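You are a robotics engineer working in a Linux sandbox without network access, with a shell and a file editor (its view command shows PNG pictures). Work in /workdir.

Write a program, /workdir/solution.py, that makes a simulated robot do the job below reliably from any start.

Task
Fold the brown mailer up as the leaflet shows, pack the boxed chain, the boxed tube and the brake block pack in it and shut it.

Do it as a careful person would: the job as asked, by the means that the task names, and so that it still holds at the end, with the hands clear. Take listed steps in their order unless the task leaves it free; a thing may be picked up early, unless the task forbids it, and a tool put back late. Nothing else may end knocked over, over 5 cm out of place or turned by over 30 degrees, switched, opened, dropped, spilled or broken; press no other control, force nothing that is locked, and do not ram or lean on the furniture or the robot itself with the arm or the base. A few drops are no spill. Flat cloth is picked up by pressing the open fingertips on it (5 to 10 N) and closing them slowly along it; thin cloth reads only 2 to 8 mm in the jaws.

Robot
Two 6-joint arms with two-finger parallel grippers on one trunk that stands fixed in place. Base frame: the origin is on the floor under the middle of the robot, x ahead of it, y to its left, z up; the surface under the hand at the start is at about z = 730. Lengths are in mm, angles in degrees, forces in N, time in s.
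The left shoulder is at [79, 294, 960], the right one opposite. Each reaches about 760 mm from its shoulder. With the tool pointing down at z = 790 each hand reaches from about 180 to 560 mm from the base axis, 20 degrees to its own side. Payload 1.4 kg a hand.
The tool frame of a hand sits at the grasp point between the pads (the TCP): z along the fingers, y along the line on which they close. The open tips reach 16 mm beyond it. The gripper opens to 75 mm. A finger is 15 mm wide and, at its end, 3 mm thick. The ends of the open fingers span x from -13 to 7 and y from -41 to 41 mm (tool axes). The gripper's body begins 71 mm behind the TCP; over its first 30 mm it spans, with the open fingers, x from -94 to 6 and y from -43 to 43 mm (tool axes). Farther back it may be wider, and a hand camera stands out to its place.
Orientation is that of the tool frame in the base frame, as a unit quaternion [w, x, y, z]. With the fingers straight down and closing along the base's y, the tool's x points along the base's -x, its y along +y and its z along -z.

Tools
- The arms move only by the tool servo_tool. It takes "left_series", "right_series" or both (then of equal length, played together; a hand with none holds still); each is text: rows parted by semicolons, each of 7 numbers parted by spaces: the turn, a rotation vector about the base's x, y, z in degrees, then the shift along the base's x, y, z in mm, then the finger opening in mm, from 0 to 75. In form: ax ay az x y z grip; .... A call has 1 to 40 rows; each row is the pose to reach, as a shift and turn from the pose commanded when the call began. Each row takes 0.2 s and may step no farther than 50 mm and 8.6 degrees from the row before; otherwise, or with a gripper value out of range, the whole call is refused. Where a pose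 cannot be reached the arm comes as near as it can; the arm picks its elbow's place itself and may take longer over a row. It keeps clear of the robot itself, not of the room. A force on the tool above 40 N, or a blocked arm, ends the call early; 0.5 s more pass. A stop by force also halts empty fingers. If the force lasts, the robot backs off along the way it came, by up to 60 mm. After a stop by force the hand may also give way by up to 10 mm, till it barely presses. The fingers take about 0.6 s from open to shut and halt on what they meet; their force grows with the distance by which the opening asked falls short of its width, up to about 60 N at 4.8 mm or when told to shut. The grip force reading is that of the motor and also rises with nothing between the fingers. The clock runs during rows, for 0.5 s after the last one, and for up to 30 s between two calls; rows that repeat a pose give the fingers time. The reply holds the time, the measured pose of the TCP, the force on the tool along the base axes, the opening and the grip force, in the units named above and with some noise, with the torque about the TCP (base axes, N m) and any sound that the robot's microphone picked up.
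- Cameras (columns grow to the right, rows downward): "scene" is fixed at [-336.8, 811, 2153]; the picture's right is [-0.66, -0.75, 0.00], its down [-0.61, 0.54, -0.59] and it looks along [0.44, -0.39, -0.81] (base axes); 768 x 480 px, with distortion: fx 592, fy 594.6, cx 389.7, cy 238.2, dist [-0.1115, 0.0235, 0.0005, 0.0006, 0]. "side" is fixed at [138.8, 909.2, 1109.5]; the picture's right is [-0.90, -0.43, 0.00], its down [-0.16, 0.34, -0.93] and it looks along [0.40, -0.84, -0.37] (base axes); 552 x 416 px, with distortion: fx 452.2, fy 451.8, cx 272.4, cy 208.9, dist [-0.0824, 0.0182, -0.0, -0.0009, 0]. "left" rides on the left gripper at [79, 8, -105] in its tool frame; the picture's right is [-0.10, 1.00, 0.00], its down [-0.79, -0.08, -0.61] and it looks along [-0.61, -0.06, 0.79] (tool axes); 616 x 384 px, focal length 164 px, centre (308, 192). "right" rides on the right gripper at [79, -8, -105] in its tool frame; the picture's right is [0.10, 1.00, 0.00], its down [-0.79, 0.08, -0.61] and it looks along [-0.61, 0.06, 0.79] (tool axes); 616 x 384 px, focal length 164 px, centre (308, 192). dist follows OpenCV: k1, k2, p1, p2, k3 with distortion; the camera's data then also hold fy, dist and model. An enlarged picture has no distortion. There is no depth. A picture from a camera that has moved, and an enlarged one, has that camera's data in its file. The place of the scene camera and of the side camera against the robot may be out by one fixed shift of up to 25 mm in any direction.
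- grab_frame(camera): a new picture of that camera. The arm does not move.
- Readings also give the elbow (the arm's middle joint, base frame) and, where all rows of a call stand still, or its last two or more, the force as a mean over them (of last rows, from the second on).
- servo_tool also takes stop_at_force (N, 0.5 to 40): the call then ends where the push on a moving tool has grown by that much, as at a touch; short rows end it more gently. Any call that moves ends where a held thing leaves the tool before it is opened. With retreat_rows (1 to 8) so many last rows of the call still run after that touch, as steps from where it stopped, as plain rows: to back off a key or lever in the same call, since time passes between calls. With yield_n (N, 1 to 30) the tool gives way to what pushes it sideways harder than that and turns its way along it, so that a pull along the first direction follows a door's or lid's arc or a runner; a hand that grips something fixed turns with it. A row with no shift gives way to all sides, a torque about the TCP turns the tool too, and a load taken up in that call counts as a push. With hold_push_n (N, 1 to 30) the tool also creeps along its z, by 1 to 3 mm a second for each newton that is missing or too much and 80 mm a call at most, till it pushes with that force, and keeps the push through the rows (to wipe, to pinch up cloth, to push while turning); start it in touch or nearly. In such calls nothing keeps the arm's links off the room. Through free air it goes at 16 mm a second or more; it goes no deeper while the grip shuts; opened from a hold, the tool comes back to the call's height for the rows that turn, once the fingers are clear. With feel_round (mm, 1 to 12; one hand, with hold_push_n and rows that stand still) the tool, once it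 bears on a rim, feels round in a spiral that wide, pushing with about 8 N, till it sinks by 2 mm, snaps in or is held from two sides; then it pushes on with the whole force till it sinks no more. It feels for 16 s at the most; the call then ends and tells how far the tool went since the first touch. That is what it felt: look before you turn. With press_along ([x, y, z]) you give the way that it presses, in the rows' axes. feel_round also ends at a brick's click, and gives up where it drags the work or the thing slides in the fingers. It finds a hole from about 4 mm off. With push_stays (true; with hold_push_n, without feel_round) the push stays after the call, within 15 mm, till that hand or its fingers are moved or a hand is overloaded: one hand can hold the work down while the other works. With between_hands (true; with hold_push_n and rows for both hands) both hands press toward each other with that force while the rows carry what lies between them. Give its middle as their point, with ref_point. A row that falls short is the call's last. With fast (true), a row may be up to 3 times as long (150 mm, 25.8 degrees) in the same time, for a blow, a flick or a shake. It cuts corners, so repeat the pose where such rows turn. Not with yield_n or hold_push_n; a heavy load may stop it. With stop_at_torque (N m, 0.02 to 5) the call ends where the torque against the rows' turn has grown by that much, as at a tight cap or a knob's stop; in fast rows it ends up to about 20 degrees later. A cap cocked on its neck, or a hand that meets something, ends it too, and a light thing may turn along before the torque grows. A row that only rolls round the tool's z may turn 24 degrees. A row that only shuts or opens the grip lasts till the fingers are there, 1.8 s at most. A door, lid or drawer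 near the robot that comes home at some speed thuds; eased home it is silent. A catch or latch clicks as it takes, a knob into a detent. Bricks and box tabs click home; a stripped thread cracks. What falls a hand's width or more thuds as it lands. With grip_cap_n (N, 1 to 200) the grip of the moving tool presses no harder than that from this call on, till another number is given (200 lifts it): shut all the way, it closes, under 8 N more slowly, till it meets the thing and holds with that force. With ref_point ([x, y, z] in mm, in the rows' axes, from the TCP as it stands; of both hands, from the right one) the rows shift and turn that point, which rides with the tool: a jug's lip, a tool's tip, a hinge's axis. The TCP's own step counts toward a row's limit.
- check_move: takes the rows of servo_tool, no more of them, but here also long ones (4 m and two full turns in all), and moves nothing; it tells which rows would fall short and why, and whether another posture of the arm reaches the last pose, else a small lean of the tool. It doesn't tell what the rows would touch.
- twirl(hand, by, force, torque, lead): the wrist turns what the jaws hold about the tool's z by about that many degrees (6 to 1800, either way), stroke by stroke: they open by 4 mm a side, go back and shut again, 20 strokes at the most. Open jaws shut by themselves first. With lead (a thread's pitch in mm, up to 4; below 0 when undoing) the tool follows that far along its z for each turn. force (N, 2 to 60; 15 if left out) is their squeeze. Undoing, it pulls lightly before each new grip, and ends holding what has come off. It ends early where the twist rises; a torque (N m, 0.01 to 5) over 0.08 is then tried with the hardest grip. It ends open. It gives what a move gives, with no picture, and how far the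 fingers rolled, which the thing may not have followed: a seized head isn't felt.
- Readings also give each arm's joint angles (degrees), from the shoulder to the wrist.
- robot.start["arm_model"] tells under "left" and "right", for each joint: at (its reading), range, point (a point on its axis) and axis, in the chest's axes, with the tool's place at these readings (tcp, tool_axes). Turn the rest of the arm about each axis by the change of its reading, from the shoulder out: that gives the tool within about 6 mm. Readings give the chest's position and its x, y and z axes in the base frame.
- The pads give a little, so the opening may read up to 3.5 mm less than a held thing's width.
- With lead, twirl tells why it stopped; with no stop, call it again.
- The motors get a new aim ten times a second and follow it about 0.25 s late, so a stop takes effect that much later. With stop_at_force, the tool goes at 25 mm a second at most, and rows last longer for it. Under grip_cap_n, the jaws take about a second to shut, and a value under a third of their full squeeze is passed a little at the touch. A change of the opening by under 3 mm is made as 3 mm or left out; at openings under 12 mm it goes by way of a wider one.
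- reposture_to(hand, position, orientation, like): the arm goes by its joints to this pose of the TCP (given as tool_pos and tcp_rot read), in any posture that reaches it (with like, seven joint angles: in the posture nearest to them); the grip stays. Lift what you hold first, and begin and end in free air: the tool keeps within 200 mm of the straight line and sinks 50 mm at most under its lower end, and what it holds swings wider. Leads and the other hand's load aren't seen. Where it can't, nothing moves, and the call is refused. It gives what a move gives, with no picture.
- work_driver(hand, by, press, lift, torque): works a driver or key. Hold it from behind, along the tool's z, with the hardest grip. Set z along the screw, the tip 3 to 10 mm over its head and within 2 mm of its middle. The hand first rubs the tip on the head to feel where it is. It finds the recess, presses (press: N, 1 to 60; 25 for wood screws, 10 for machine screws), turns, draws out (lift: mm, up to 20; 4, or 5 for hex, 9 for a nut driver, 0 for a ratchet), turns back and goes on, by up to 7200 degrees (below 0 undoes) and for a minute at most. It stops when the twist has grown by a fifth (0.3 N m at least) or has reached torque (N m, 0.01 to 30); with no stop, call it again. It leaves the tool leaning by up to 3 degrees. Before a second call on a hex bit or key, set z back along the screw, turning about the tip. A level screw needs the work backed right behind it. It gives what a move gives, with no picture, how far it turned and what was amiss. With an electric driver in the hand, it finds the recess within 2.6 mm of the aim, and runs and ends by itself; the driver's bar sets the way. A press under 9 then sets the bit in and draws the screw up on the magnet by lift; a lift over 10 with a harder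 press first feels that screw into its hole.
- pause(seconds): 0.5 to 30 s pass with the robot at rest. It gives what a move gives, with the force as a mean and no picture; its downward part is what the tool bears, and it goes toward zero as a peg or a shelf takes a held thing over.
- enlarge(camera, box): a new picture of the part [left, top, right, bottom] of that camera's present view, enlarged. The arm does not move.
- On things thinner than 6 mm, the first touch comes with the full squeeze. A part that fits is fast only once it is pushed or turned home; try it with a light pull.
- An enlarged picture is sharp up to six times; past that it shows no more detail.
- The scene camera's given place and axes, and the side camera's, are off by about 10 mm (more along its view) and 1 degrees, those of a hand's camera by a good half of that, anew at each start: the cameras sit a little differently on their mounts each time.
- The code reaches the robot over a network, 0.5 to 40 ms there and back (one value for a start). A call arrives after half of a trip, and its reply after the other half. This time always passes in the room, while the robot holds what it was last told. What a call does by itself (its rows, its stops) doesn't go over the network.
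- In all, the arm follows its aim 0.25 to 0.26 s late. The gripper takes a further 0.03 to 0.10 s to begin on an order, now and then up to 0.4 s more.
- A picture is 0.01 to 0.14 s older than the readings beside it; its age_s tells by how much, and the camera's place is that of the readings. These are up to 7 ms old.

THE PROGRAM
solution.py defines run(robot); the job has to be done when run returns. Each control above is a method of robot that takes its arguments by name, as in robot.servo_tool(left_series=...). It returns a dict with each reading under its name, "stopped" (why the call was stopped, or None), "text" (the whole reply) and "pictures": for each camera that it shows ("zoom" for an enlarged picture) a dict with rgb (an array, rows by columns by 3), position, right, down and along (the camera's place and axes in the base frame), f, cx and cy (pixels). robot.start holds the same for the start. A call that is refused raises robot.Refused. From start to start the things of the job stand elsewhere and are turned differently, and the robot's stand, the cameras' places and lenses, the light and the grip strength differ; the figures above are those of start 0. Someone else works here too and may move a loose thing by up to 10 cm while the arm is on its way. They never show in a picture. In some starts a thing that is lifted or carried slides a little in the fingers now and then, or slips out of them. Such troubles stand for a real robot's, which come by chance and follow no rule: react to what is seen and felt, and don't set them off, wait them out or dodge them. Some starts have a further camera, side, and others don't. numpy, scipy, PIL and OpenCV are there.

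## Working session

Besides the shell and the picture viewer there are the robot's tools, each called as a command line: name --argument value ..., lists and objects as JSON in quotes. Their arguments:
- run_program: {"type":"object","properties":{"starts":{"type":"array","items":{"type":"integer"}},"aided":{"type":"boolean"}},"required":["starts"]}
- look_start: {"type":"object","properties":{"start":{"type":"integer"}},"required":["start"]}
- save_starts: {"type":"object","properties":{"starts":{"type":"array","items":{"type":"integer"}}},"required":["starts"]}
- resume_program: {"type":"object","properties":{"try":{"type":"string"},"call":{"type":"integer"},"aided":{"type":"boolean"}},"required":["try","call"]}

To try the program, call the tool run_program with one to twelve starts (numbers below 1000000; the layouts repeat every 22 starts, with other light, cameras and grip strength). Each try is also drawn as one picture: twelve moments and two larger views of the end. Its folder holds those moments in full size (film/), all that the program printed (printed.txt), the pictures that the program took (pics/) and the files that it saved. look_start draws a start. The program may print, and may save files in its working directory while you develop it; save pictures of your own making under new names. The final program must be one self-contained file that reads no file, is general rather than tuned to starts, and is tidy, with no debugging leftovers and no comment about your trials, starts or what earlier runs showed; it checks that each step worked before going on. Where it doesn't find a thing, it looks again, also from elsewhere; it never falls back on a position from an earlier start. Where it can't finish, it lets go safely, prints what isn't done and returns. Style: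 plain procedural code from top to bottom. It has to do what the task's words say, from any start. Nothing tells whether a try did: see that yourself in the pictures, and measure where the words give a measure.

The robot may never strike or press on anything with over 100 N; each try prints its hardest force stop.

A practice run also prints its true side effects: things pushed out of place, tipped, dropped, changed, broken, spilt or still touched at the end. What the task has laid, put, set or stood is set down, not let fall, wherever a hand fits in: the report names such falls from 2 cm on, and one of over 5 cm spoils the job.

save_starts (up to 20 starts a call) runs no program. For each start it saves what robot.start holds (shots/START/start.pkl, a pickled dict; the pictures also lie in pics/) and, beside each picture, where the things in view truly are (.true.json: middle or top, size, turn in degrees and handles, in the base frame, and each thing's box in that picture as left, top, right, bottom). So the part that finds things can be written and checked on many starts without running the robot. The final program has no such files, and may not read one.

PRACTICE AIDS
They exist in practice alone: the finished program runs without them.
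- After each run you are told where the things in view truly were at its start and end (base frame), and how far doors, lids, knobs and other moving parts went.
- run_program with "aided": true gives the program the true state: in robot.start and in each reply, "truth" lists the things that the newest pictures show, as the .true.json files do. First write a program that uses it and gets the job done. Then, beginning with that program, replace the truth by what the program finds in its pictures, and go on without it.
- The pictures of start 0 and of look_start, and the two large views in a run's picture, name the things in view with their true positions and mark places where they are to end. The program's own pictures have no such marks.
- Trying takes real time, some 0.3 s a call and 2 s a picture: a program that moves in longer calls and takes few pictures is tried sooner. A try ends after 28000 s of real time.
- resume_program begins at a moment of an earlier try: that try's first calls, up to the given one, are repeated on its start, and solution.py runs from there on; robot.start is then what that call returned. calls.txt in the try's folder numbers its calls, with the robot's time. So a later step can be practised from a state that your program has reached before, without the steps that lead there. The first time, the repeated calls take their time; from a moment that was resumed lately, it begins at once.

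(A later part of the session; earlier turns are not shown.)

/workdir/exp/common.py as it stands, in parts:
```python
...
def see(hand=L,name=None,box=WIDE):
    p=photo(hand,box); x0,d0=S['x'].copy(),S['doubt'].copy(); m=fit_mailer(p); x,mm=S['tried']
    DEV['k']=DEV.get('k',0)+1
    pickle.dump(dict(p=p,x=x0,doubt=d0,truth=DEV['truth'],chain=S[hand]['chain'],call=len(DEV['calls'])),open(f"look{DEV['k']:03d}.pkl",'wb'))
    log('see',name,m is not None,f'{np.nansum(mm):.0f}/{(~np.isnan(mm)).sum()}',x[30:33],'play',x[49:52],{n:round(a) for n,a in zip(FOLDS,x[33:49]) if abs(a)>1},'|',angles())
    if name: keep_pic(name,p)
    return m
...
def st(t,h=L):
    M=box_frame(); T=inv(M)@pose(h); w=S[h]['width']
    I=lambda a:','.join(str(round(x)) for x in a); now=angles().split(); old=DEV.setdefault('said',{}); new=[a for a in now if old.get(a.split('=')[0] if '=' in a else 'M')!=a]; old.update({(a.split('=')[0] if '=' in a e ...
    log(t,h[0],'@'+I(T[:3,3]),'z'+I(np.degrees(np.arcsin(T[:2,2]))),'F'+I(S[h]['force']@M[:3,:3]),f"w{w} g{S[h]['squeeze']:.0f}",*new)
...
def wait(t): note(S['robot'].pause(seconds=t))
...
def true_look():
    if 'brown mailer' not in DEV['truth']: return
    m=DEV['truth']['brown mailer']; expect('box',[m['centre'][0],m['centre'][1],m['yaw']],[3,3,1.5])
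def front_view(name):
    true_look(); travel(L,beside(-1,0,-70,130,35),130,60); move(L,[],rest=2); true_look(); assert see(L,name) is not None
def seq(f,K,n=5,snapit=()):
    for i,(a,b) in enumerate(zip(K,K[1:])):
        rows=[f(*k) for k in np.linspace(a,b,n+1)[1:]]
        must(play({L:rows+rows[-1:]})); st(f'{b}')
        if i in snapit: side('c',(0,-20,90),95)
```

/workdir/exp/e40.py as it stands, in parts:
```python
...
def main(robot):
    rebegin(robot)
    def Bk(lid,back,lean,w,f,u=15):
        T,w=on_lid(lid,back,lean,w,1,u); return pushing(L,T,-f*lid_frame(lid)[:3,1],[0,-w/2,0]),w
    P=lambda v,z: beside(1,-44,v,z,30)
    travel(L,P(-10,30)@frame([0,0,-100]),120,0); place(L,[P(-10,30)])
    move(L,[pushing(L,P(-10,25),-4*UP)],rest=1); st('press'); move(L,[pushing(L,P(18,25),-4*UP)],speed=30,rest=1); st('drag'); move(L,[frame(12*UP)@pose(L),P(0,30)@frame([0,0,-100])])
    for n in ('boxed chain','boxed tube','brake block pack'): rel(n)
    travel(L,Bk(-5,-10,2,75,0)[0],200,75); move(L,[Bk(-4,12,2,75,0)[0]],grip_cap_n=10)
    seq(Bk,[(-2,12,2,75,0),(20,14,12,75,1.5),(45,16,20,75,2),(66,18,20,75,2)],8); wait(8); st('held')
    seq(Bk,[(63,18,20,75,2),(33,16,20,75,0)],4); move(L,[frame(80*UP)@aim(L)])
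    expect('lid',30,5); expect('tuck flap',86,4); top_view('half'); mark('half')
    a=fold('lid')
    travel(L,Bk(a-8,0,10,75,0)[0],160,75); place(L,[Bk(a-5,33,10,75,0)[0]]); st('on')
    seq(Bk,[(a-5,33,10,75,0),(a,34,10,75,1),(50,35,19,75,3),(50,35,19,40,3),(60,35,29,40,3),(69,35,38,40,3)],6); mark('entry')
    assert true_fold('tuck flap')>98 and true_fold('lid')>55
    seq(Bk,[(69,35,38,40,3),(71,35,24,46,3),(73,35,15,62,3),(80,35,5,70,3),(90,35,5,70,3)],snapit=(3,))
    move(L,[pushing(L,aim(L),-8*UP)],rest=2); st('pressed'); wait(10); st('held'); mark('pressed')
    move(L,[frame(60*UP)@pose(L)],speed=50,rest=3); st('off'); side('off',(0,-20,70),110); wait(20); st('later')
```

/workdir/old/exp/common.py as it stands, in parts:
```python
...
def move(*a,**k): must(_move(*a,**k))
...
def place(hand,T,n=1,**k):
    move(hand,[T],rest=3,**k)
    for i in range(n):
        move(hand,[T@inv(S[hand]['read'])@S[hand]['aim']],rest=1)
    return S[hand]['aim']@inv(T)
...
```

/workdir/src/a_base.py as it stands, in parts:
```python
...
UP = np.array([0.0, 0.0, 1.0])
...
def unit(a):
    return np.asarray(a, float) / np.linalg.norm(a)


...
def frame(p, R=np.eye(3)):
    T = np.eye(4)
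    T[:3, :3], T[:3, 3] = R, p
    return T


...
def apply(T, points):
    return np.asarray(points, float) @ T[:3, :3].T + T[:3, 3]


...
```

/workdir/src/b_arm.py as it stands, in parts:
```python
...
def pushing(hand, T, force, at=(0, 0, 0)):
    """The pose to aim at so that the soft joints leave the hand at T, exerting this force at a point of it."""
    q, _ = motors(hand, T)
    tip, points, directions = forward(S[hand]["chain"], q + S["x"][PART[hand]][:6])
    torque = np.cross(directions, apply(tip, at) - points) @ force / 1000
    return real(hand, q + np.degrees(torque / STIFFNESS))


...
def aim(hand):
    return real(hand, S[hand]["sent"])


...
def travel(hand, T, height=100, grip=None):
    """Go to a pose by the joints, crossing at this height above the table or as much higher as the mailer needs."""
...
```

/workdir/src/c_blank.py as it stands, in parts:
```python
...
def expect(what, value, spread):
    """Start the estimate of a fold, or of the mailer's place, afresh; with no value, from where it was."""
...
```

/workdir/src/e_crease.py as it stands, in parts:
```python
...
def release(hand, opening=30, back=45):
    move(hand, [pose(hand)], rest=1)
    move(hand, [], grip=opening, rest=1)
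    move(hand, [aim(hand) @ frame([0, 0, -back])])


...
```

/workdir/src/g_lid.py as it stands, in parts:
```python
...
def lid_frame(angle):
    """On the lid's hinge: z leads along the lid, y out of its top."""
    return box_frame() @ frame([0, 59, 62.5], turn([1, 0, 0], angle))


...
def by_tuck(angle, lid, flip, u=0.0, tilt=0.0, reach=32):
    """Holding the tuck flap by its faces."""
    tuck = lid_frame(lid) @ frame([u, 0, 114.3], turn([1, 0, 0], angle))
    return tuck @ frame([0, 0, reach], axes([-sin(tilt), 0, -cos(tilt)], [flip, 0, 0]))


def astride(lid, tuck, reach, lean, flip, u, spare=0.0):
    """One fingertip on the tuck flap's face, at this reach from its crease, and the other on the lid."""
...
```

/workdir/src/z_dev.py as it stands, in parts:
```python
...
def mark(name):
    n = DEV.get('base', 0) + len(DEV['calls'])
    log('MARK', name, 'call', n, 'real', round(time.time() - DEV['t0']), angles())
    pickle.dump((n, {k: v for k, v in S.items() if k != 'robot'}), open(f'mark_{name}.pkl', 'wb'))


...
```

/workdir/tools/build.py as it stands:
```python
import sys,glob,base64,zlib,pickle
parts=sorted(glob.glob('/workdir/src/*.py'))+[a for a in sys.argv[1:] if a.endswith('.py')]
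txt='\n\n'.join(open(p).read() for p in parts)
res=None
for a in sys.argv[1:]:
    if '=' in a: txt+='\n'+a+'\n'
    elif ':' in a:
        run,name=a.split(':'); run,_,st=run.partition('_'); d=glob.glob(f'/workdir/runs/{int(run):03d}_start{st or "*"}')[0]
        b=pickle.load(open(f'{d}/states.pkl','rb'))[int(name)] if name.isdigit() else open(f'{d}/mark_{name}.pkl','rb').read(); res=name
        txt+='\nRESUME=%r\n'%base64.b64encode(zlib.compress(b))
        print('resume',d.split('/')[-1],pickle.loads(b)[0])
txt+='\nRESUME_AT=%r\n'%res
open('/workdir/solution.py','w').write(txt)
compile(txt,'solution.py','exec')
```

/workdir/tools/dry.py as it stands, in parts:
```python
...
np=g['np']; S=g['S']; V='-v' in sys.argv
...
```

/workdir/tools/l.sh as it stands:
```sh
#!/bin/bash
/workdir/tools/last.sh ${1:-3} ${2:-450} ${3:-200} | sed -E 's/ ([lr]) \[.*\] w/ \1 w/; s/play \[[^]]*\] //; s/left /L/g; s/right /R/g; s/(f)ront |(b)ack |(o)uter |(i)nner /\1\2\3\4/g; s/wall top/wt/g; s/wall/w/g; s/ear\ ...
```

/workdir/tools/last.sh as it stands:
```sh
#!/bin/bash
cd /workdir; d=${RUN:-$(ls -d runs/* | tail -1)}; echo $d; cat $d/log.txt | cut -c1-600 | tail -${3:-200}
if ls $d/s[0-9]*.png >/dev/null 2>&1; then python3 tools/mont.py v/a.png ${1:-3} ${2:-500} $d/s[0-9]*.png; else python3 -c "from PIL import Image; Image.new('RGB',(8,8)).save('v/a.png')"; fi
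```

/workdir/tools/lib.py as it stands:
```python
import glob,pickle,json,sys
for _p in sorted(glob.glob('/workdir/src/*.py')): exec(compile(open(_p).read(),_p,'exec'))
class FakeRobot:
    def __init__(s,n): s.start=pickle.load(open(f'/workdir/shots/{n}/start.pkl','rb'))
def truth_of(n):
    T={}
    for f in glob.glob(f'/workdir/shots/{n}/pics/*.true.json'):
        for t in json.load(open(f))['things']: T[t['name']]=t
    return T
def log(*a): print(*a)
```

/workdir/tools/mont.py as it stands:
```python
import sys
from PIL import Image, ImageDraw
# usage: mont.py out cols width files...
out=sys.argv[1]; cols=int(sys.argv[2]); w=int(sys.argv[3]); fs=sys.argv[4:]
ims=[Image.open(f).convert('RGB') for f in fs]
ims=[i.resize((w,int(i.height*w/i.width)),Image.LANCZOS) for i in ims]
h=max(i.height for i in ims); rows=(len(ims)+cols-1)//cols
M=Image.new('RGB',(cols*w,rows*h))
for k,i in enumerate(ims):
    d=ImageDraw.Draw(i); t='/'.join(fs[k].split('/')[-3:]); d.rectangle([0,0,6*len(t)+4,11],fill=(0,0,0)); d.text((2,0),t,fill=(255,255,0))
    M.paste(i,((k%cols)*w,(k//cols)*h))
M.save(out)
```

```bash
cd /workdir; for f in e12 e13 e14 e31 e32 e34; do echo "#### $f"; cat exp/$f.py; done; ls tools shots/0 shots/0/pics
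```

```text
#### e12
def main(robot):
    rebegin(robot)
    for name,s,length,P,roll in (('front wall',45,61.5,25,30),('left back ear',84,55,14,45)):
        for i in range(3):
            pinch(name,s,length,fold(name),roll,P)
            expect(name,true_fold(name),6); view(name=name[:5]+str(i))
            if fold(name)>30: break
    mark('up')
#### e13
def main(robot):
    rebegin(robot)
    name='front wall'
    for top,wait in ((90,0),(90,20),(122,0),(150,0),(178,0)):
        C=crease_frame(name,45); f=best_flip(C); th=fold(name); lean=min(38,90-th)
        E=61.5*vec(cs(th),sn(th))+2.5*vec(sn(th),-cs(th)); d=min(22,(E[1]+1.5-3)/cs(lean)); A=E-d*vec(sn(lean),cs(lean))
        sy=np.sign(hand_in(C,0,0,0,f)[:3,1]@C[:3,1]); H=lambda p,w:hand_in(C,*p,lean,f)@frame([0,-sy*w/2,0])
        r=61.5-d; G=lambda t,w=3:on_flap(C,f,t,r,90-t,w)
        place(L,[H(A+[8,0]+45*vec(sn(lean),cs(lean)),36),H(A+[8,0],36),H(A,36)],grip=36,speed=100); st('under')
        must(play({L:[(between(H(A,w),G(90-lean,w),k),w) for w,k in ((28,0),(20,0),(14,.2),(8,.6),(3,1))]+[(G(90-lean),0)]*2})); st('grab'); snap('grab',apply(C,[0,0,25]),70)
        move(L,[G(t) for t in np.linspace(90-lean,min(top,122),12)],speed=100,rest=1); st('folded')
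        if wait: note(robot.pause(seconds=wait)); st('waited')
        if top>122:
            must(play({L:[(on_flap(C,f,t,r,l,w),w) for t,l,w in ((124,-32,8),(128,-32,14),(132,-30,20),(136,-26,28),(140,-20,36),(145,-14,44),(150,-8,50))]})); st('over'); snap('over',apply(C,[0,0,25]),70)
            for t in range(160,top+3,10): move(L,[on_flap(C,f,t,r,0,50,3)],speed=50); st(t)
            snap('flat',apply(C,[0,0,25]),70)
            move(L,[on_flap(C,f,t,r,0,50) for t in range(top,50,-12)],speed=80)
        else:
            move(L,[G(t) for t in np.linspace(top,55,12)],speed=100,rest=1); st('back'); move(L,[],grip=30,rest=1)
        move(L,[aim(L)@frame([0,0,-50])]); st('free')
        expect(name,true_fold(name),6); view(name=f'v{top}')
#### e14
def main(robot):
    rebegin(robot); S[L]['sent']=S[L]['joints']; S[L]['grip']=30; DEV['base']=85
    name='front wall'; expect('box',[411.3,268.9,-61.7],1); expect(name,50,1)
    for top,wait,reps in ((130,60,0),(130,0,5)):
        C=crease_frame(name,45); f=best_flip(C); r=38
        G=lambda t:hand_in(C,r*cs(t),r*sn(t),90-t,f); th=fold(name)
        place(L,[G(th+3)@frame([0,0,-50]),G(th+3)],grip=36,speed=100); move(L,[],grip=0,rest=1); st('grab')
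        move(L,[G(t) for t in np.linspace(th,top,12)],speed=100,rest=1); st('folded'); log(DEV['last']['left_torque']@C[:3,:3]*1000)
        for i in range(wait//30): note(robot.pause(seconds=30)); st('waited'); log(DEV['last']['left_torque']@C[:3,:3]*1000)
        for i in range(reps): move(L,[G(t) for t in (120,110,100,90,80,90,100,110,120,130)],speed=150)
        for t in (110,90): move(L,[G(t+10),G(t)],rest=1); st('back'); log(DEV['last']['left_torque']@C[:3,:3]*1000)
        if reps:
            move(L,[frame(60*UP)@G(90)],rest=3); st('lifted'); side('lifted',(0,80,40),170); log({k:t['now'] for k,t in DEV['truth'].items() if 'now' in t}); move(L,[G(90)],rest=1)
        move(L,[],grip=75,rest=1); move(L,[aim(L)@frame([0,0,-40])],speed=30); st('free')
        note(robot.pause(seconds=10)); st('later')
        expect(name,true_fold(name),6); view(name=f'v{top}')
#### e31
def true_look():
    m=DEV['truth']['brown mailer']; expect('box',[m['centre'][0],m['centre'][1],m['yaw']],[3,3,1.5])
def front_view(name):
    true_look(); travel(L,beside(-1,0,-70,130,35),130,60); move(L,[],rest=2); true_look(); assert see(L,name) is not None
def main(robot):
    rebegin(robot)
    for s,f in ((-1,0),(1,8)):
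        G=lambda a: by_wing(s,a,60,1,0,70,36)
        P=lambda a: pushing(L,G(a),-f*np.clip((a-50)/50,0,1)*UP)
        travel(L,G(28)@frame([0,0,-34]),170,56); place(L,[G(28)]); move(L,[],grip=0,rest=1); st('took')
        a0=28
        for a1 in (70,100,120,130,140,150):
            move(L,[P(a) for a in np.linspace(a0,a1,6)],speed=50,rest=2); st(f'to{a1}'); a0=a1
        side('over',(0,0,120),150,'scene'); wait(12); st('held')
        move(L,[G(a) for a in np.linspace(150,93,6)],rest=1); release(L,20,40); st('rel')
        expect(HANDS[s>0]+' lid wing',82,8); expect('lid',0,6); expect('tuck flap',0,6); front_view('w')
    mark('wings')
    assert take(L,by_tuck(12,0,1),30,30)
    move(L,[by_tuck(a,l,1) for a,l in np.linspace((12,0),(92,-15),12)],speed=50,rest=2); st('tuck'); side('tuck',(0,0,120),150); wait(8)
    move(L,[by_tuck(a,l,1) for a,l in np.linspace((92,-15),(56,0),5)],rest=1); release(L,24,40)
    expect('tuck flap',52,8); expect('lid',0,6); true_look(); move(L,[],rest=1); see(L,'t'); mark('tuck')
#### e32
def slide(hand, goal):
    here, there = box_frame(), frame([*goal[:2], TABLE], turn(UP, goal[2]))
    shifts = [between(here, there, k) @ inv(here) for k in np.linspace(0, 1, 9)]
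    def poses(choice):
        s, flip, tilt = choice
        return [shift @ faces(crease_frame("front wall", s), flip, 90, 38, tilt) for shift in shifts]
    path = poses(roomiest(hand, [(25*f, f, t) for f in (1, -1) for t in (0, -20, 20)], poses))
    take(hand, path[0],18)
    place(hand, path, speed=70); st('slid')
    release(hand,18)
    expect("box", goal, [8, 8, 5])
def true_look():
    if 'brown mailer' not in DEV['truth']: return
    m=DEV['truth']['brown mailer']; expect('box',[m['centre'][0],m['centre'][1],m['yaw']],[3,3,1.5])
def front_view(name):
    true_look(); travel(L,beside(-1,0,-70,130,35),130,60); move(L,[],rest=2); true_look(); assert see(L,name) is not None
def main(robot):
    rebegin(robot)
    slide(L,(418,150,-113)); front_view('q')
    for s,f in ((1,5),):
        G=lambda a: by_wing(s,a,60,1,0,70,36)
        P=lambda a: pushing(L,G(a),-f*np.clip((a-50)/50,0,1)*UP)
        travel(L,G(28)@frame([0,0,-34]),170,56); place(L,[G(28)]); move(L,[],grip=0,rest=1); st('took')
        a0=28
        for a1 in (70,110,150):
            move(L,[P(a) for a in np.linspace(a0,a1,6)],speed=50,rest=2); st(f'to{a1}'); a0=a1
        side('over',(0,0,120),150,'scene'); wait(12); st('held')
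        move(L,[G(a) for a in np.linspace(150,93,6)],rest=1); release(L,20,40); st('rel')
        expect(HANDS[s>0]+' lid wing',82,8); expect('lid',0,6); expect('tuck flap',0,6); front_view('w')
    mark('wings')
    assert take(L,by_tuck(12,0,1),30,30)
    move(L,[by_tuck(a,l,1) for a,l in np.linspace((12,0),(92,-15),12)],speed=50,rest=2); st('tuck'); side('tuck',(0,0,120),150); wait(8)
    move(L,[by_tuck(a,l,1) for a,l in np.linspace((92,-15),(56,0),5)],rest=1); release(L,24,40)
    expect('tuck flap',52,8); expect('lid',0,6); true_look(); move(L,[],rest=1); see(L,'t'); mark('tuck')
#### e34
def seq(f,K,n=5,snapit=()):
    for i,(a,b) in enumerate(zip(K,K[1:])):
        rows=[f(*k) for k in np.linspace(a,b,n+1)[1:]]
        must(play({L:rows+rows[-1:]})); st(f'{b}')
        if i in snapit: side('c',(0,-20,90),95)
def main(robot):
    rebegin(robot)
    for s in (-1,1):
        G=lambda a: by_wing(s,a,68,1,0,72,39)
        take(L,G(86),30,34)
        move(L,[G(a) for a in np.linspace(86,150,12)],speed=50,rest=2); st('150'); move(L,[G(156)],speed=50,rest=2); st('156')
        wait(12); st('held')
        move(L,[G(a) for a in np.linspace(150,95,6)],rest=1); release(L,20,40); st('rel')
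        expect(HANDS[s>0]+' lid wing',90,3); expect('lid',0,6); expect('tuck flap',0,6); front_view(None)
    mark('wings')
    T=by_tuck(12,0,1); travel(L,T@frame([0,-10,-34]),110,50); place(L,[T@frame([0,-8,0])]); move(L,[T],grip=20,rest=1); move(L,[],grip=0,rest=1); st('took')
    move(L,[by_tuck(a,l,1) for a,l in np.linspace((12,0),(76,0),12)],speed=50,rest=2); st('tuck'); wait(8)
    move(L,[by_tuck(a,l,1) for a,l in np.linspace((76,0),(47,0),5)],rest=1); release(L,24,40); st('rel')
    expect('tuck flap',52,8); expect('lid',0,6); true_look(); move(L,[],rest=1); see(L,'t'); mark('tuck')
    A=lambda lid,tuck,reach,lean,spare=0: astride(lid,tuck,reach,lean,1,25,spare)
    T,w=A(0,44,36,12,20); travel(L,frame(25*UP)@T,200,w); place(L,[T]); st('on')
    seq(A,[(0,44,36,12,20),(10,80,36,10,12),(25,110,36,8,2),(45,120,36,15,0),(60,114,36,25,0),(66,108,36,25,0)],snapit=(2,3,4)); mark('entry')
    seq(lambda *k:on_lid(*k,1,25),[(66,38,25,46),(71,38,20,50),(76,38,15,52),(84,38,15,52),(92,38,15,52)],snapit=(0,3))
    move(L,[pushing(L,aim(L),-8*UP)],rest=2); st('pressed'); wait(10); st('held'); mark('pressed')
    move(L,[frame(60*UP)@pose(L)],speed=50,rest=3); st('off'); side('off',(0,-20,70),110); wait(20); st('later')
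shots/0:
pics
start.pkl

shots/0/pics:
000_left.json
000_left.png
000_left.true.json
000_right.json
000_right.png
000_right.true.json
000_scene.json
000_scene.png
000_scene.true.json
000_side.json
000_side.png
000_side.true.json

tools:
build.py
dry.py
f1.py
f2.py
f3.py
f4.py
g1.py
g2.py
g3.py
g4.py
g5.py
gap.py
geo.py
l.sh
last.sh
lay.py
lib.py
model.py
mont.py
rect.py
t1.py
t2.py
t3.py
t4.py
t5.py
t6.py
```

```bash
cd /workdir; python3 - <<'E'
s=open('exp/e40.py').read()
s=s.replace("""    travel(L,Bk(-5,-10,2,75,0)[0],200,75)""","""    front_view(None)
    T=by_tuck(12,0,1); travel(L,T@frame([0,-10,-34]),110,50); place(L,[T@frame([0,-8,0])]); move(L,[T],grip=20,rest=1); move(L,[],grip=0,rest=1); st('took')
    move(L,[by_tuck(a,l,1) for a,l in np.linspace((12,0),(76,0),12)],speed=50,rest=2); st('tuck'); wait(8)
    move(L,[by_tuck(a,l,1) for a,l in np.linspace((76,0),(47,0),5)],rest=1); release(L,24,40); st('rel')
    expect('tuck flap',44,5); expect('lid',0,4); true_look(); move(L,[],rest=1); see(L)
    def A(lid,tuck,reach,lean,spare,f):
        T,w=astride(lid,tuck,reach,lean,1,25,spare)
        return pushing(L,T,f*unit(apply(lid_frame(0),[25,0,0])-apply(T,[0,w/2,0])),[0,w/2,0]),w
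    T,w=A(0,42,44,10,20,0); travel(L,frame(20*UP)@T,200,w); place(L,[T]); st('on')
    seq(A,[(0,42,44,10,20,0),(0,80,43,8,12,3),(0,115,42,4,4,4),(0,150,42,0,0,4)],8); wait(12); st('held'); mark('over')
    seq(A,[(0,150,42,0,0,4),(0,115,42,2,6,2),(0,60,42,2,18,0)],5); expect('tuck flap',89,4); move(L,[frame(30*UP)@aim(L)]); true_look(); mark('ready')
    travel(L,Bk(-5,-10,2,75,0)[0],200,75)""")
open('exp/e40.py','w').write(s)
E
python3 tools/build.py exp/common.py exp/e40.py 70:wings; python3 tools/dry.py | tail -5; cat tools/dry.py
```

```text
resume 070_start0 520
move:18 left ROOM -3 row 0/1 [472. 103. 960.] [21. 47. 38. 91. 93. 76.]
travel:19 left ROOM 0 row 0/5 [472. 107. 953.] [21. 46. 43. 88. 93. 75.]
dry ok
# dry run of solution.py: perfect tracking, no pictures; prints min joint room / hand gap for each play() that is tight
import sys,pickle,traceback,types
g={'__name__':'sol'}; exec(compile(open('/workdir/solution.py').read(),'solution.py','exec'),g); exec(open('/workdir/tools/model.py').read().replace('def check(','def mcheck(').replace('def save(','def msave('),g)
np=g['np']; S=g['S']; V='-v' in sys.argv
class Fake:
    start=pickle.load(open('/workdir/shots/0/start.pkl','rb'))
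    def pause(s,seconds): return {}
def play(rows,**o):
    fs=[f for f in traceback.extract_stack() if f.filename=='solution.py']; where='>'.join(f.name for f in fs[1:3])+':'+str(fs[0].lineno-g['main'].__code__.co_firstlineno)
    for h,P in rows.items():
        q,room=g['motors'](h,[T for T,_ in P]); i=room.argmin(); other=[k for k in g['HANDS'] if k!=h][0]
        if room[i]<5: print(where,h,'ROOM',round(room[i]),f'row {i}/{len(P)}',P[i][0][:3,3].round(),q[i].round())
        idx=sorted(set(list(range(0,len(P),4))+[len(P)-1]))
        cs=[g['mcheck']({h:P[j],other:rows[other][j] if other in rows else (g['aim'](other),S[other]['grip'])}) for j in idx]
        gap=[int(c.split('GAP')[1]) for c in cs]
        if min(gap)<25: print(where,h,'GAP',min(gap),'row',idx[np.argmin(gap)],len(P))
        if any('PLATE' in c for c in cs): print(where,[c for c in cs if 'PLATE' in c][0])
        if 'travel' in [f.name for f in fs] and (c:=g['clearance']([T for T,_ in P],P[-1][1]))<5: print(where,h,'CLEAR',round(c))
        if V: print(where,g['mcheck']({h:P[-1]},g['box_frame']()))
    for h,P in rows.items():
        q=g['motors'](h,P[-1][0])[0]; S[h].update(sent=q,joints=q,grip=P[-1][1],width=max(P[-1][1],2.2))
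nop=lambda *a,**k:True
g.update(play=play,see=nop,snap=nop,handsnap=nop,zoom=nop,see_fingertips=nop,st=nop,mark=nop,log=lambda *a:None,rebegin=lambda r:g['resume'](r))
g['DEV']['last']={'text':''}
g['main'](Fake()); print('dry ok')
```

```bash
cd /workdir; sed -i 's/ move(L,\[frame(30\*UP)@aim(L)\]); true_look(); mark/ true_look(); mark/' exp/e40.py; python3 tools/build.py exp/common.py exp/e40.py 70:wings; python3 tools/dry.py | tail -5; python3 tools/mont.py v/b.png 3 640 shots/{0,1,3,7,14,18}/pics/000_scene.png
```

```text
resume 070_start0 520
dry ok
```

resume_program --try "070_start0" --call 520 --aided true

```text
start 0: the program ran to its end; ended at 1213 s after 61 calls; force stops 0; side effects: none; picture: runs/078_start0/film.png
truly, at the start (base frame, mm): brown mailer middle [407.0, 270.0, 731.0], turned -61.0 degrees; boxed chain middle [454.0, -181.0, 749.0], turned -156.0 degrees; brown mailer inside top [410.0, 272.0, 733.0], turned -61.0 degrees; boxed tube middle [486.0, -257.0, 755.0], turned -159.0 degrees; brake block pack middle [424.0, -111.0, 748.0], turned -157.0 degrees; brown mailer front wall middle [329.0, 226.0, 731.0], turned to 0.0 degrees (shut 90.0, open 0.0); brown mailer right front ear middle [389.0, 121.0, 731.0], turned to -0.0 degrees (shut 90.0, open 0.0); bicycle spares board middle [455.0, -183.0, 734.0], turned -157.0 degrees; brown mailer right outer wall middle [470.0, 157.0, 731.0], turned to -0.0 degrees (shut 90.0, open 0.0); brown mailer left front ear middle [271.0, 333.0, 731.0], turned to -0.0 degrees (shut 90.0, open 0.0); brown mailer right wall top middle [486.0, 127.0, 731.0], turned to 0.0 degrees (shut 90.0, open 0.0); brown mailer back wall middle [485.0, 313.0, 731.0], turned to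 -0.0 degrees (shut 90.0, open 0.0); brown mailer right inner wall middle [502.0, 98.0, 731.0], turned to 0.0 degrees (shut 90.0, open 0.0); brown mailer left outer wall middle [344.0, 382.0, 731.0], turned to -0.0 degrees (shut 90.0, open 0.0); brown mailer right back ear middle [543.0, 207.0, 731.0], turned to 0.0 degrees (shut 90.0, open 0.0); brown mailer left wall top middle [328.0, 412.0, 731.0], turned to 0.0 degrees (shut 90.0, open 0.0)
truly, at the end (base frame, mm): brown mailer middle [431.0, 164.0, 731.0], turned -130.0 degrees; boxed chain middle [462.0, 215.0, 743.0], turned 144.0 degrees; brown mailer inside top [434.0, 161.0, 733.0], turned -130.0 degrees; boxed tube middle [395.0, 113.0, 749.0], turned 145.0 degrees; brake block pack middle [425.0, 166.0, 742.0], turned 144.0 degrees; brown mailer tuck flap middle [401.0, 189.0, 860.0], turned to 88.9 degrees (shut 90.0, open 0.0); brown mailer lid middle [446.0, 151.0, 835.0], turned to 41.0 degrees (shut 90.0, open 0.0); brown mailer right lid wing middle [377.0, 96.0, 821.0], turned to 90.3 degrees (shut 90.0, open 0.0); brown mailer right wall top middle [370.0, 91.0, 793.0], turned to 83.4 degrees (shut 90.0, open 0.0); brown mailer front wall middle [386.0, 202.0, 762.0], turned to 90.0 degrees (shut 90.0, open 0.0); brown mailer left lid wing middle [489.0, 229.0, 821.0], turned to 90.8 degrees (shut 90.0, open 0.0); brown mailer right inner wall middle [372.0, 94.0, 763.0], turned to 95.9 degrees (shut 90.0, open 0.0); brown mailer right outer wall middle [368.0, 89.0, 762.0], turned to 89.6 degrees (shut 90.0, open 0.0); brown mailer left wall top middle [493.0, 236.0, 793.0], turned to 80.8 degrees (shut 90.0, open 0.0); brown mailer back wall middle [476.0, 126.0, 762.0], turned to 91.0 degrees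 (shut 90.0, open 0.0); brown mailer left inner wall middle [490.0, 234.0, 764.0], turned to 98.5 degrees (shut 90.0, open 0.0)
truly, parts that move: brown mailer front wall turns from 90 (shut) to 0 (open) degrees: 0 at the start, 0 to 90.6 on the way, 90 at the end; brown mailer right front ear turns from 90 (shut) to 0 (open) degrees: -0 at the start, -0 to 89.5 on the way, 89.5 at the end; brown mailer right outer wall turns from 90 (shut) to 0 (open) degrees: -0 at the start, -0 to 89.6 on the way, 89.6 at the end; brown mailer left front ear turns from 90 (shut) to 0 (open) degrees: -0 at the start, -0 to 89.5 on the way, 89.5 at the end; brown mailer right wall top turns from 90 (shut) to 0 (open) degrees: 0 at the start, 0 to 83.4 on the way, 83.4 at the end; brown mailer back wall turns from 90 (shut) to 0 (open) degrees: -0 at the start, -0 to 91.3 on the way, 91 at the end; brown mailer right inner wall turns from 90 (shut) to 0 (open) degrees: 0 at the start, 0 to 95.9 on the way, 95.9 at the end; brown mailer left outer wall turns from 90 (shut) to 0 (open) degrees: -0 at the start, -0 to 89.6 on the way, 89.6 at the end
```

```bash
cd /workdir; tools/l.sh 3 450 | cut -c1-140; grep -i -E "heard|NOTE" runs/078_start0/log.txt
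```

```text
runs/078_start0
[524 1070s] press l @-43,-14,25 z0,29 F2,-8,11 w0.0 g46 M445,153,731,-125,t0 BW=90 FW=90 LIW=98 LLW=92 LOW=90 LWT=81 RIW=96 RLW=90 ROW=90 RW
[525 1072s] drag l @-43,-12,23 z0,23 F1,-15,26 w0.0 g46 LLW=91
[526 1073s] boxed chain [-58.3  -9.1  13. ] 274.0
[526 1073s] boxed tube [61.8  4.2 19. ] 275.0
[526 1073s] brake block pack [ 2.6 -5.5 12. ] 274.0
[529 1076s] see None True 40/54 [ 443.9  151.9 -124.5] {fw:87, bw:90, tuck flap:-2, Lfe:89, Lbe:91, Low:90, Lwt:81, Liw:98, Llid wing:88, Rf
[534 1083s] took l @0,50,208 z0,11 F1,-3,0 w2.0 g60 M446,152,732,-125,t0 LID=3 TF=8
[535 1089s] tuck l @-1,28,186 z0,76 F1,1,3 w2.1 g60 M449,153,731,-125,t0 TF=72
[540 1103s] rel l @-4,7,228 z0,46 F-1,5,-1 w24.1 g0 M448,153,731,-125,t0 TF=42
[542 1104s] see None True 59/86 [ 447.9  152.5 -124.6] {fw:87, bw:90, lid:-2, tuck flap:50, Lfe:89, Lbe:91, Low:90, Lwt:81, Liw:98, Llid win
[545 1110s] on l @25,55,215 z0,10 F-3,10,2 w50.1 g0 LID=2 RFE=90
[546 1112s] (0, 80, 43, 8, 12, 3) l @24,48,192 z0,9 F3,-8,2 w56.0 g0 BW=91 LID=7 TF=62
[547 1115s] (0, 115, 42, 4, 4, 4) l @26,47,166 z1,5 F2,-11,3 w43.3 g0 LID=5 TF=116
[548 1118s] (0, 150, 42, 0, 0, 4) l @25,51,143 z0,1 F2,-10,1 w24.2 g1 BW=90 TF=150
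[549 1130s] held l @25,51,143 z0,1 F0,-11,0 w24.2 g0
[549 1130s] MARK over call 549 real 264 M448,153,731,-125,t0 BW=90 FW=90 LLW=91 LWT=81 RFE=90 RIW=96 RLW=90 ROW=90 RWT=83 TF=150
[550 1132s] (0, 115, 42, 2, 6, 2) l @23,45,159 z0,2 F1,-2,-3 w46.3 g1 BW=89 LID=-3 TF=120
[551 1134s] (0, 60, 42, 2, 18, 0) l @23,53,203 z0,2 F2,-11,-4 w54.7 g0 TF=89
[551 1134s] MARK ready call 551 real 269 M448,153,731,-125,t0 BW=89 FW=90 LLW=91 LWT=81 RFE=90 RIW=96 RLW=90 ROW=90 RWT=83 TF=89
[554 1138s] (20, 14, 12, 75, 1.5) l @15,-10,149 z0,12 F-1,9,0 w74.8 g0 M440,158,732,-127,t0 BW=91 LID=12
[555 1140s] (45, 16, 20, 75, 2) l @14,-45,120 z0,19 F-3,6,1 w74.8 g1 M439,158,731,-127,t0 LID=38
[556 1142s] (66, 18, 20, 75, 2) l @14,-65,91 z0,20 F1,1,5 w74.8 g0 LID=60
[557 1151s] held l @14,-66,91 z0,20 F1,0,4 w74.8 g1 LID=61
[558 1152s] (33, 16, 20, 75, 0) l @15,-28,134 z1,20 F1,-6,0 w74.8 g0 LID=34
[562 1156s] see half True 42/54 [ 435.   156.2 -127.8] {fw:87, bw:90, lid:32, tuck flap:86, Lfe:89, Lbe:91, Low:90, Lwt:81, Liw:98, Llid win
[562 1156s] MARK half call 562 real 308 M439,158,731,-127,t0 BW=91 FW=90 LIW=98 LLW=91 LWT=81 LID=33 RIW=96 RLW=90 ROW=90 RWT=83 TF=87
[565 1160s] on l @15,-14,129 z0,10 F-2,0,3 w74.8 g0 LID=33 TF=87
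[566 1162s] (np.float64(31.876527490740063), 34, 10, 75, 1) l @15,-24,123 z0,9 F-2,7,-1 w74.8 g0 LID=35
[567 1164s] (50, 35, 19, 75, 3) l @15,-45,98 z0,16 F-2,6,0 w74.8 g0 LID=56
[568 1166s] (50, 35, 19, 40, 3) l @16,-31,105 z0,16 F1,-7,2 w48.8 g1 M438,158,731,-128,t0 LID=53 TF=94
[569 1169s] (60, 35, 29, 40, 3) l @16,-35,91 z1,27 F1,-1,4 w40.0 g1 FW=91 LID=63 TF=105
[570 1171s] (69, 35, 38, 40, 3) l @16,-32,81 z1,38 F-1,-1,8 w40.3 g2 FW=90 LID=66 TF=115
[570 1171s] MARK entry call 570 real 331 M438,158,731,-128,t0 BW=91 FW=90 LIW=98 LLW=91 LWT=81 LID=66 RIW=96 RLW=90 ROW=90 RWT=83 TF=115
[571 1172s] (71, 35, 24, 46, 3) l @16,-36,84 z1,24 F2,-4,6 w46.8 g1 TF=105
[572 1174s] (73, 35, 15, 62, 3) l @16,-42,83 z1,16 F0,-4,6 w62.5 g1
[573 1176s] (80, 35, 5, 70, 3) l @17,-44,84 z2,8 F-2,-5,17 w68.6 g0 TF=104
[574 1178s] (90, 35, 5, 70, 3) l @19,-39,75 z3,9 F0,-5,26 w68.6 g0
[577 1179s] pressed l @19,-39,73 z2,9 F-2,-6,29 w68.6 g0 LFE=90 LID=67
[578 1189s] held l @19,-38,73 z2,9 F-2,-5,29 w68.6 g1 BW=89 LID=68 TF=102
[578 1189s] MARK pressed call 578 real 369 M438,158,731,-128,t0 BW=89 FW=90 LFE=90 LLW=91 LWT=81 LID=68 RIW=96 RLW=90 ROW=90 RWT=83 TF=102
[579 1192s] off l @17,-38,131 z2,9 F-1,5,-1 w68.6 g0 M431,164,731,-130,t0 BW=91 LID=41 TF=89
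[581 1213s] later l @17,-38,131 z2,9 F-2,5,-1 w68.6 g0
[581 1213s] real time 388.3974492549896
```

View /workdir/v/a.png

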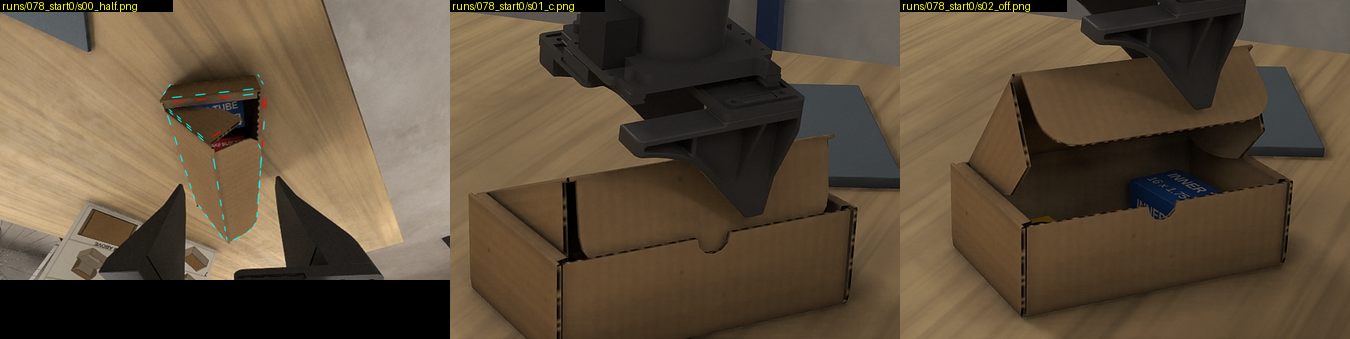

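View /workdir/v/b.png

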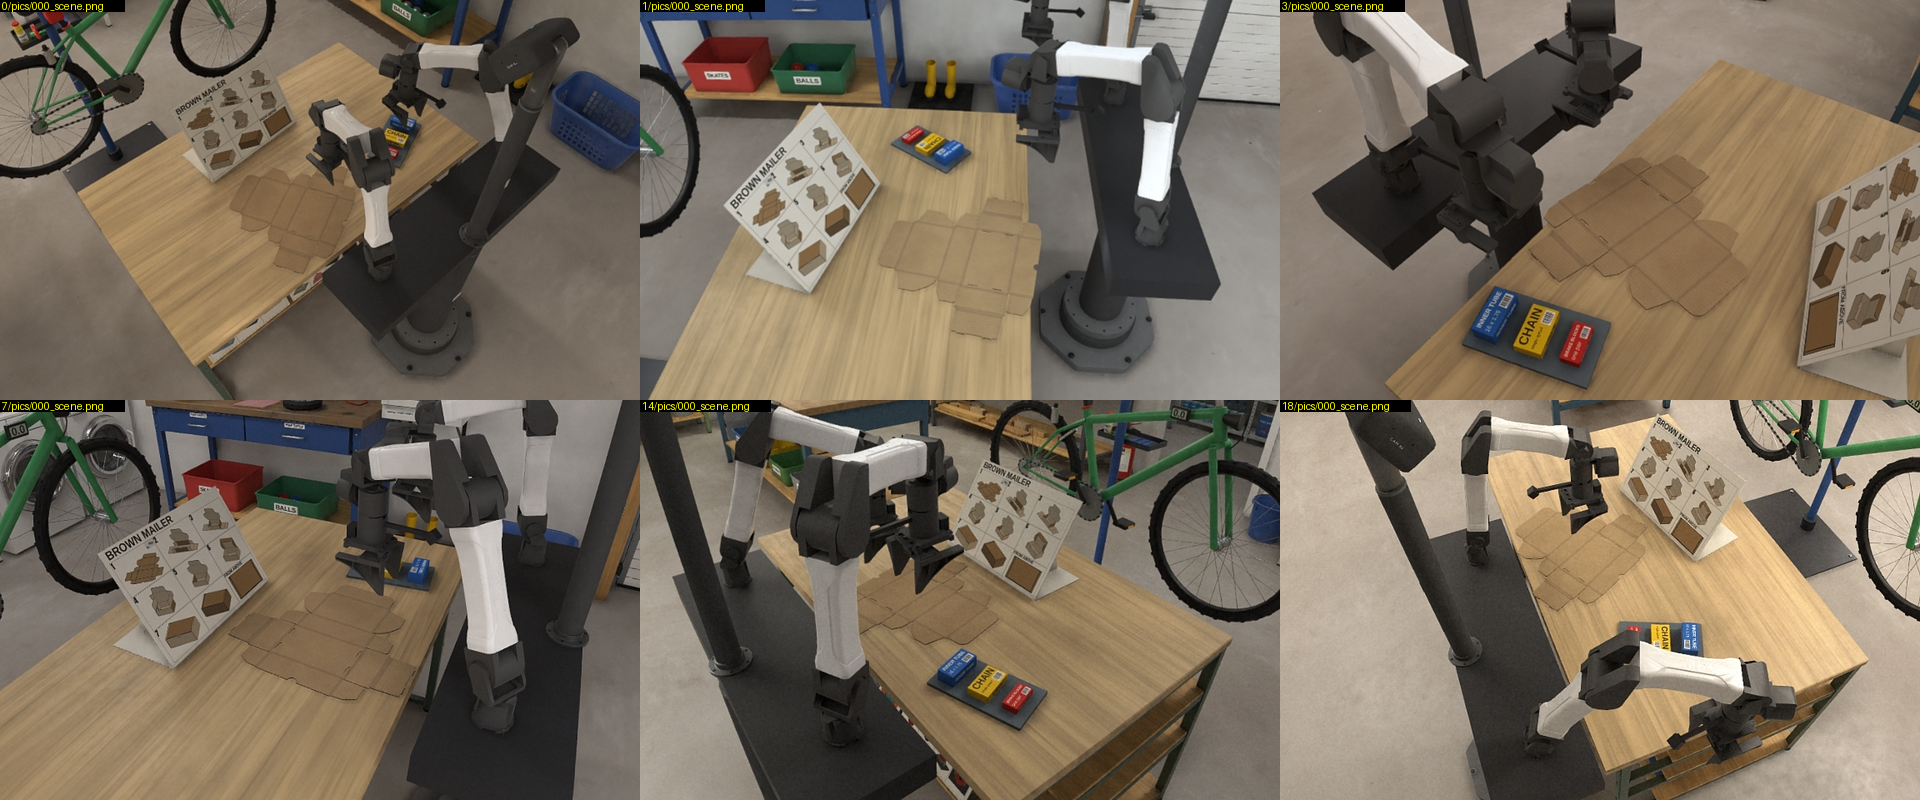

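```bash
cd /workdir; cat tools/rect.py; python3 - <<'E'
exec(open('/workdir/tools/lib.py').read())
for n in range(20):
    T=truth_of(n); m=T['brown mailer']; b=T.get('bicycle spares board'); s=FakeRobot(n).start
    print(n,m['centre'],m['yaw'],'board',b and (b['centre'][:2],b['yaw']),[k for k in T if 'mailer' not in k and k not in('bicycle spares board','boxed chain','boxed tube','brake block pack')],'side' in s['pictures'],np.round(s['pictures']['scene']['position']),round(s['pictures']['scene']['f']))
E
```

```text
import pickle,numpy as np,cv2
from PIL import Image
def proj(p,X):
    d=np.array(X)-p['position']
    z=d@p['along']
    x=d@p['right']/z; y=d@p['down']/z
    k=p.get('dist',[0]*5); r2=x*x+y*y; s=1+k[0]*r2+k[1]*r2*r2
    u=np.stack([p['cx']+p['f']*x*s,p['cy']+p.get('fy',p['f'])*y*s],-1)
    u[z<1]=-1
    return u
if __name__=='__main__':
    xs=np.arange(1000,50,-3.0); ys=np.arange(650,-550,-3.0)
    G=np.stack(list(np.meshgrid(xs,ys,indexing='ij'))+[np.full((len(xs),len(ys)),731.)],-1)
    T=[]
    for s in range(20):
        st=pickle.load(open(f'shots/{s}/start.pkl','rb'))
        p=st['pictures']['scene']; u=proj(p,G).astype(np.float32)
        im=cv2.remap(p['rgb'],u[...,0],u[...,1],cv2.INTER_LINEAR)
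        for x in range(100,1000,100):
            for y in range(-500,700,100):
                cv2.circle(im,(int((650-y)/3),int((1000-x)/3)),2 if (x,y)==(400,0) else 1,(255,0,0) if y==0 else (0,0,255),-1)
        cv2.putText(im,str(s),(5,20),0,0.7,(255,255,0),2)
        T.append(im)
    Image.fromarray(np.vstack([np.hstack(T[i*5:i*5+5]) for i in range(4)])).save('v/a.png')
0 [407.0, 270.0, 731.0] -61.0 board ([455.0, -183.0], -157.0) [] True [-337.  811. 2153.] 592
1 [434.0, 298.0, 731.0] -98.0 board None [] True [ 446. 1076. 1709.] 579
2 [410.0, 222.0, 731.0] -29.0 board None [] True [ 168.  786. 1386.] 528
3 [404.0, -5.0, 731.0] -103.0 board ([443.0, -348.0], 107.0) [] True [ 796. -608. 1518.] 562
4 [406.0, 233.0, 731.0] -27.0 board None [] True [ 290.  833. 1902.] 561
5 [418.0, 254.0, 731.0] -63.0 board None [] True [ 392.  750. 1521.] 438
6 [364.0, 220.0, 731.0] -120.0 board ([336.0, -210.0], 154.0) [] True [-292.  691. 1658.] 592
7 [472.0, 129.0, 731.0] 177.0 board ([431.0, -281.0], 97.0) [] True [  84.  946. 1471.] 592
8 [297.0, 132.0, 731.0] -70.0 board ([499.0, -250.0], 73.0) [] True [ 429.  676. 1543.] 459
9 [405.0, 189.0, 731.0] -97.0 board None [] True [ 101.  823. 1921.] 592
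10 [368.0, 15.0, 731.0] -74.0 board None [] True [  56.  519. 1330.] 451
11 [359.0, 89.0, 731.0] -120.0 board ([355.0, -332.0], -180.0) [] True [ -48.  455. 1439.] 540
12 [353.0, 157.0, 731.0] -103.0 board None [] True [ 290.  716. 1419.] 448
13 [467.0, 256.0, 731.0] -61.0 board None [] True [  40.  640. 1449.] 433
14 [473.0, 173.0, 731.0] -167.0 board ([410.0, -274.0], 19.0) [] True [-127. -867. 1532.] 592
15 [417.0, 172.0, 731.0] -120.0 board ([376.0, -250.0], -28.0) [] True [-430.  540. 1695.] 592
16 [445.0, 162.0, 731.0] -106.0 board ([478.0, -335.0], -147.0) [] True [-328.  630. 1536.] 592
17 [447.0, 290.0, 731.0] -102.0 board None [] True [ 292. -656. 1519.] 444
18 [405.0, 272.0, 731.0] 28.0 board None [] True [  48. -741. 1930.] 592
19 [419.0, 173.0, 731.0] 159.0 board ([322.0, -197.0], 79.0) [] True [ 950.  725. 1816.] 544
```

```bash
cd /workdir; python3 tools/rect.py; python3 tools/mont.py v/b.png 4 480 shots/{1,3,6,8,13,14,18,19}/pics/000_left.png shots/{1,3,6,13}/pics/000_right.png
```

```text
(no output)
```

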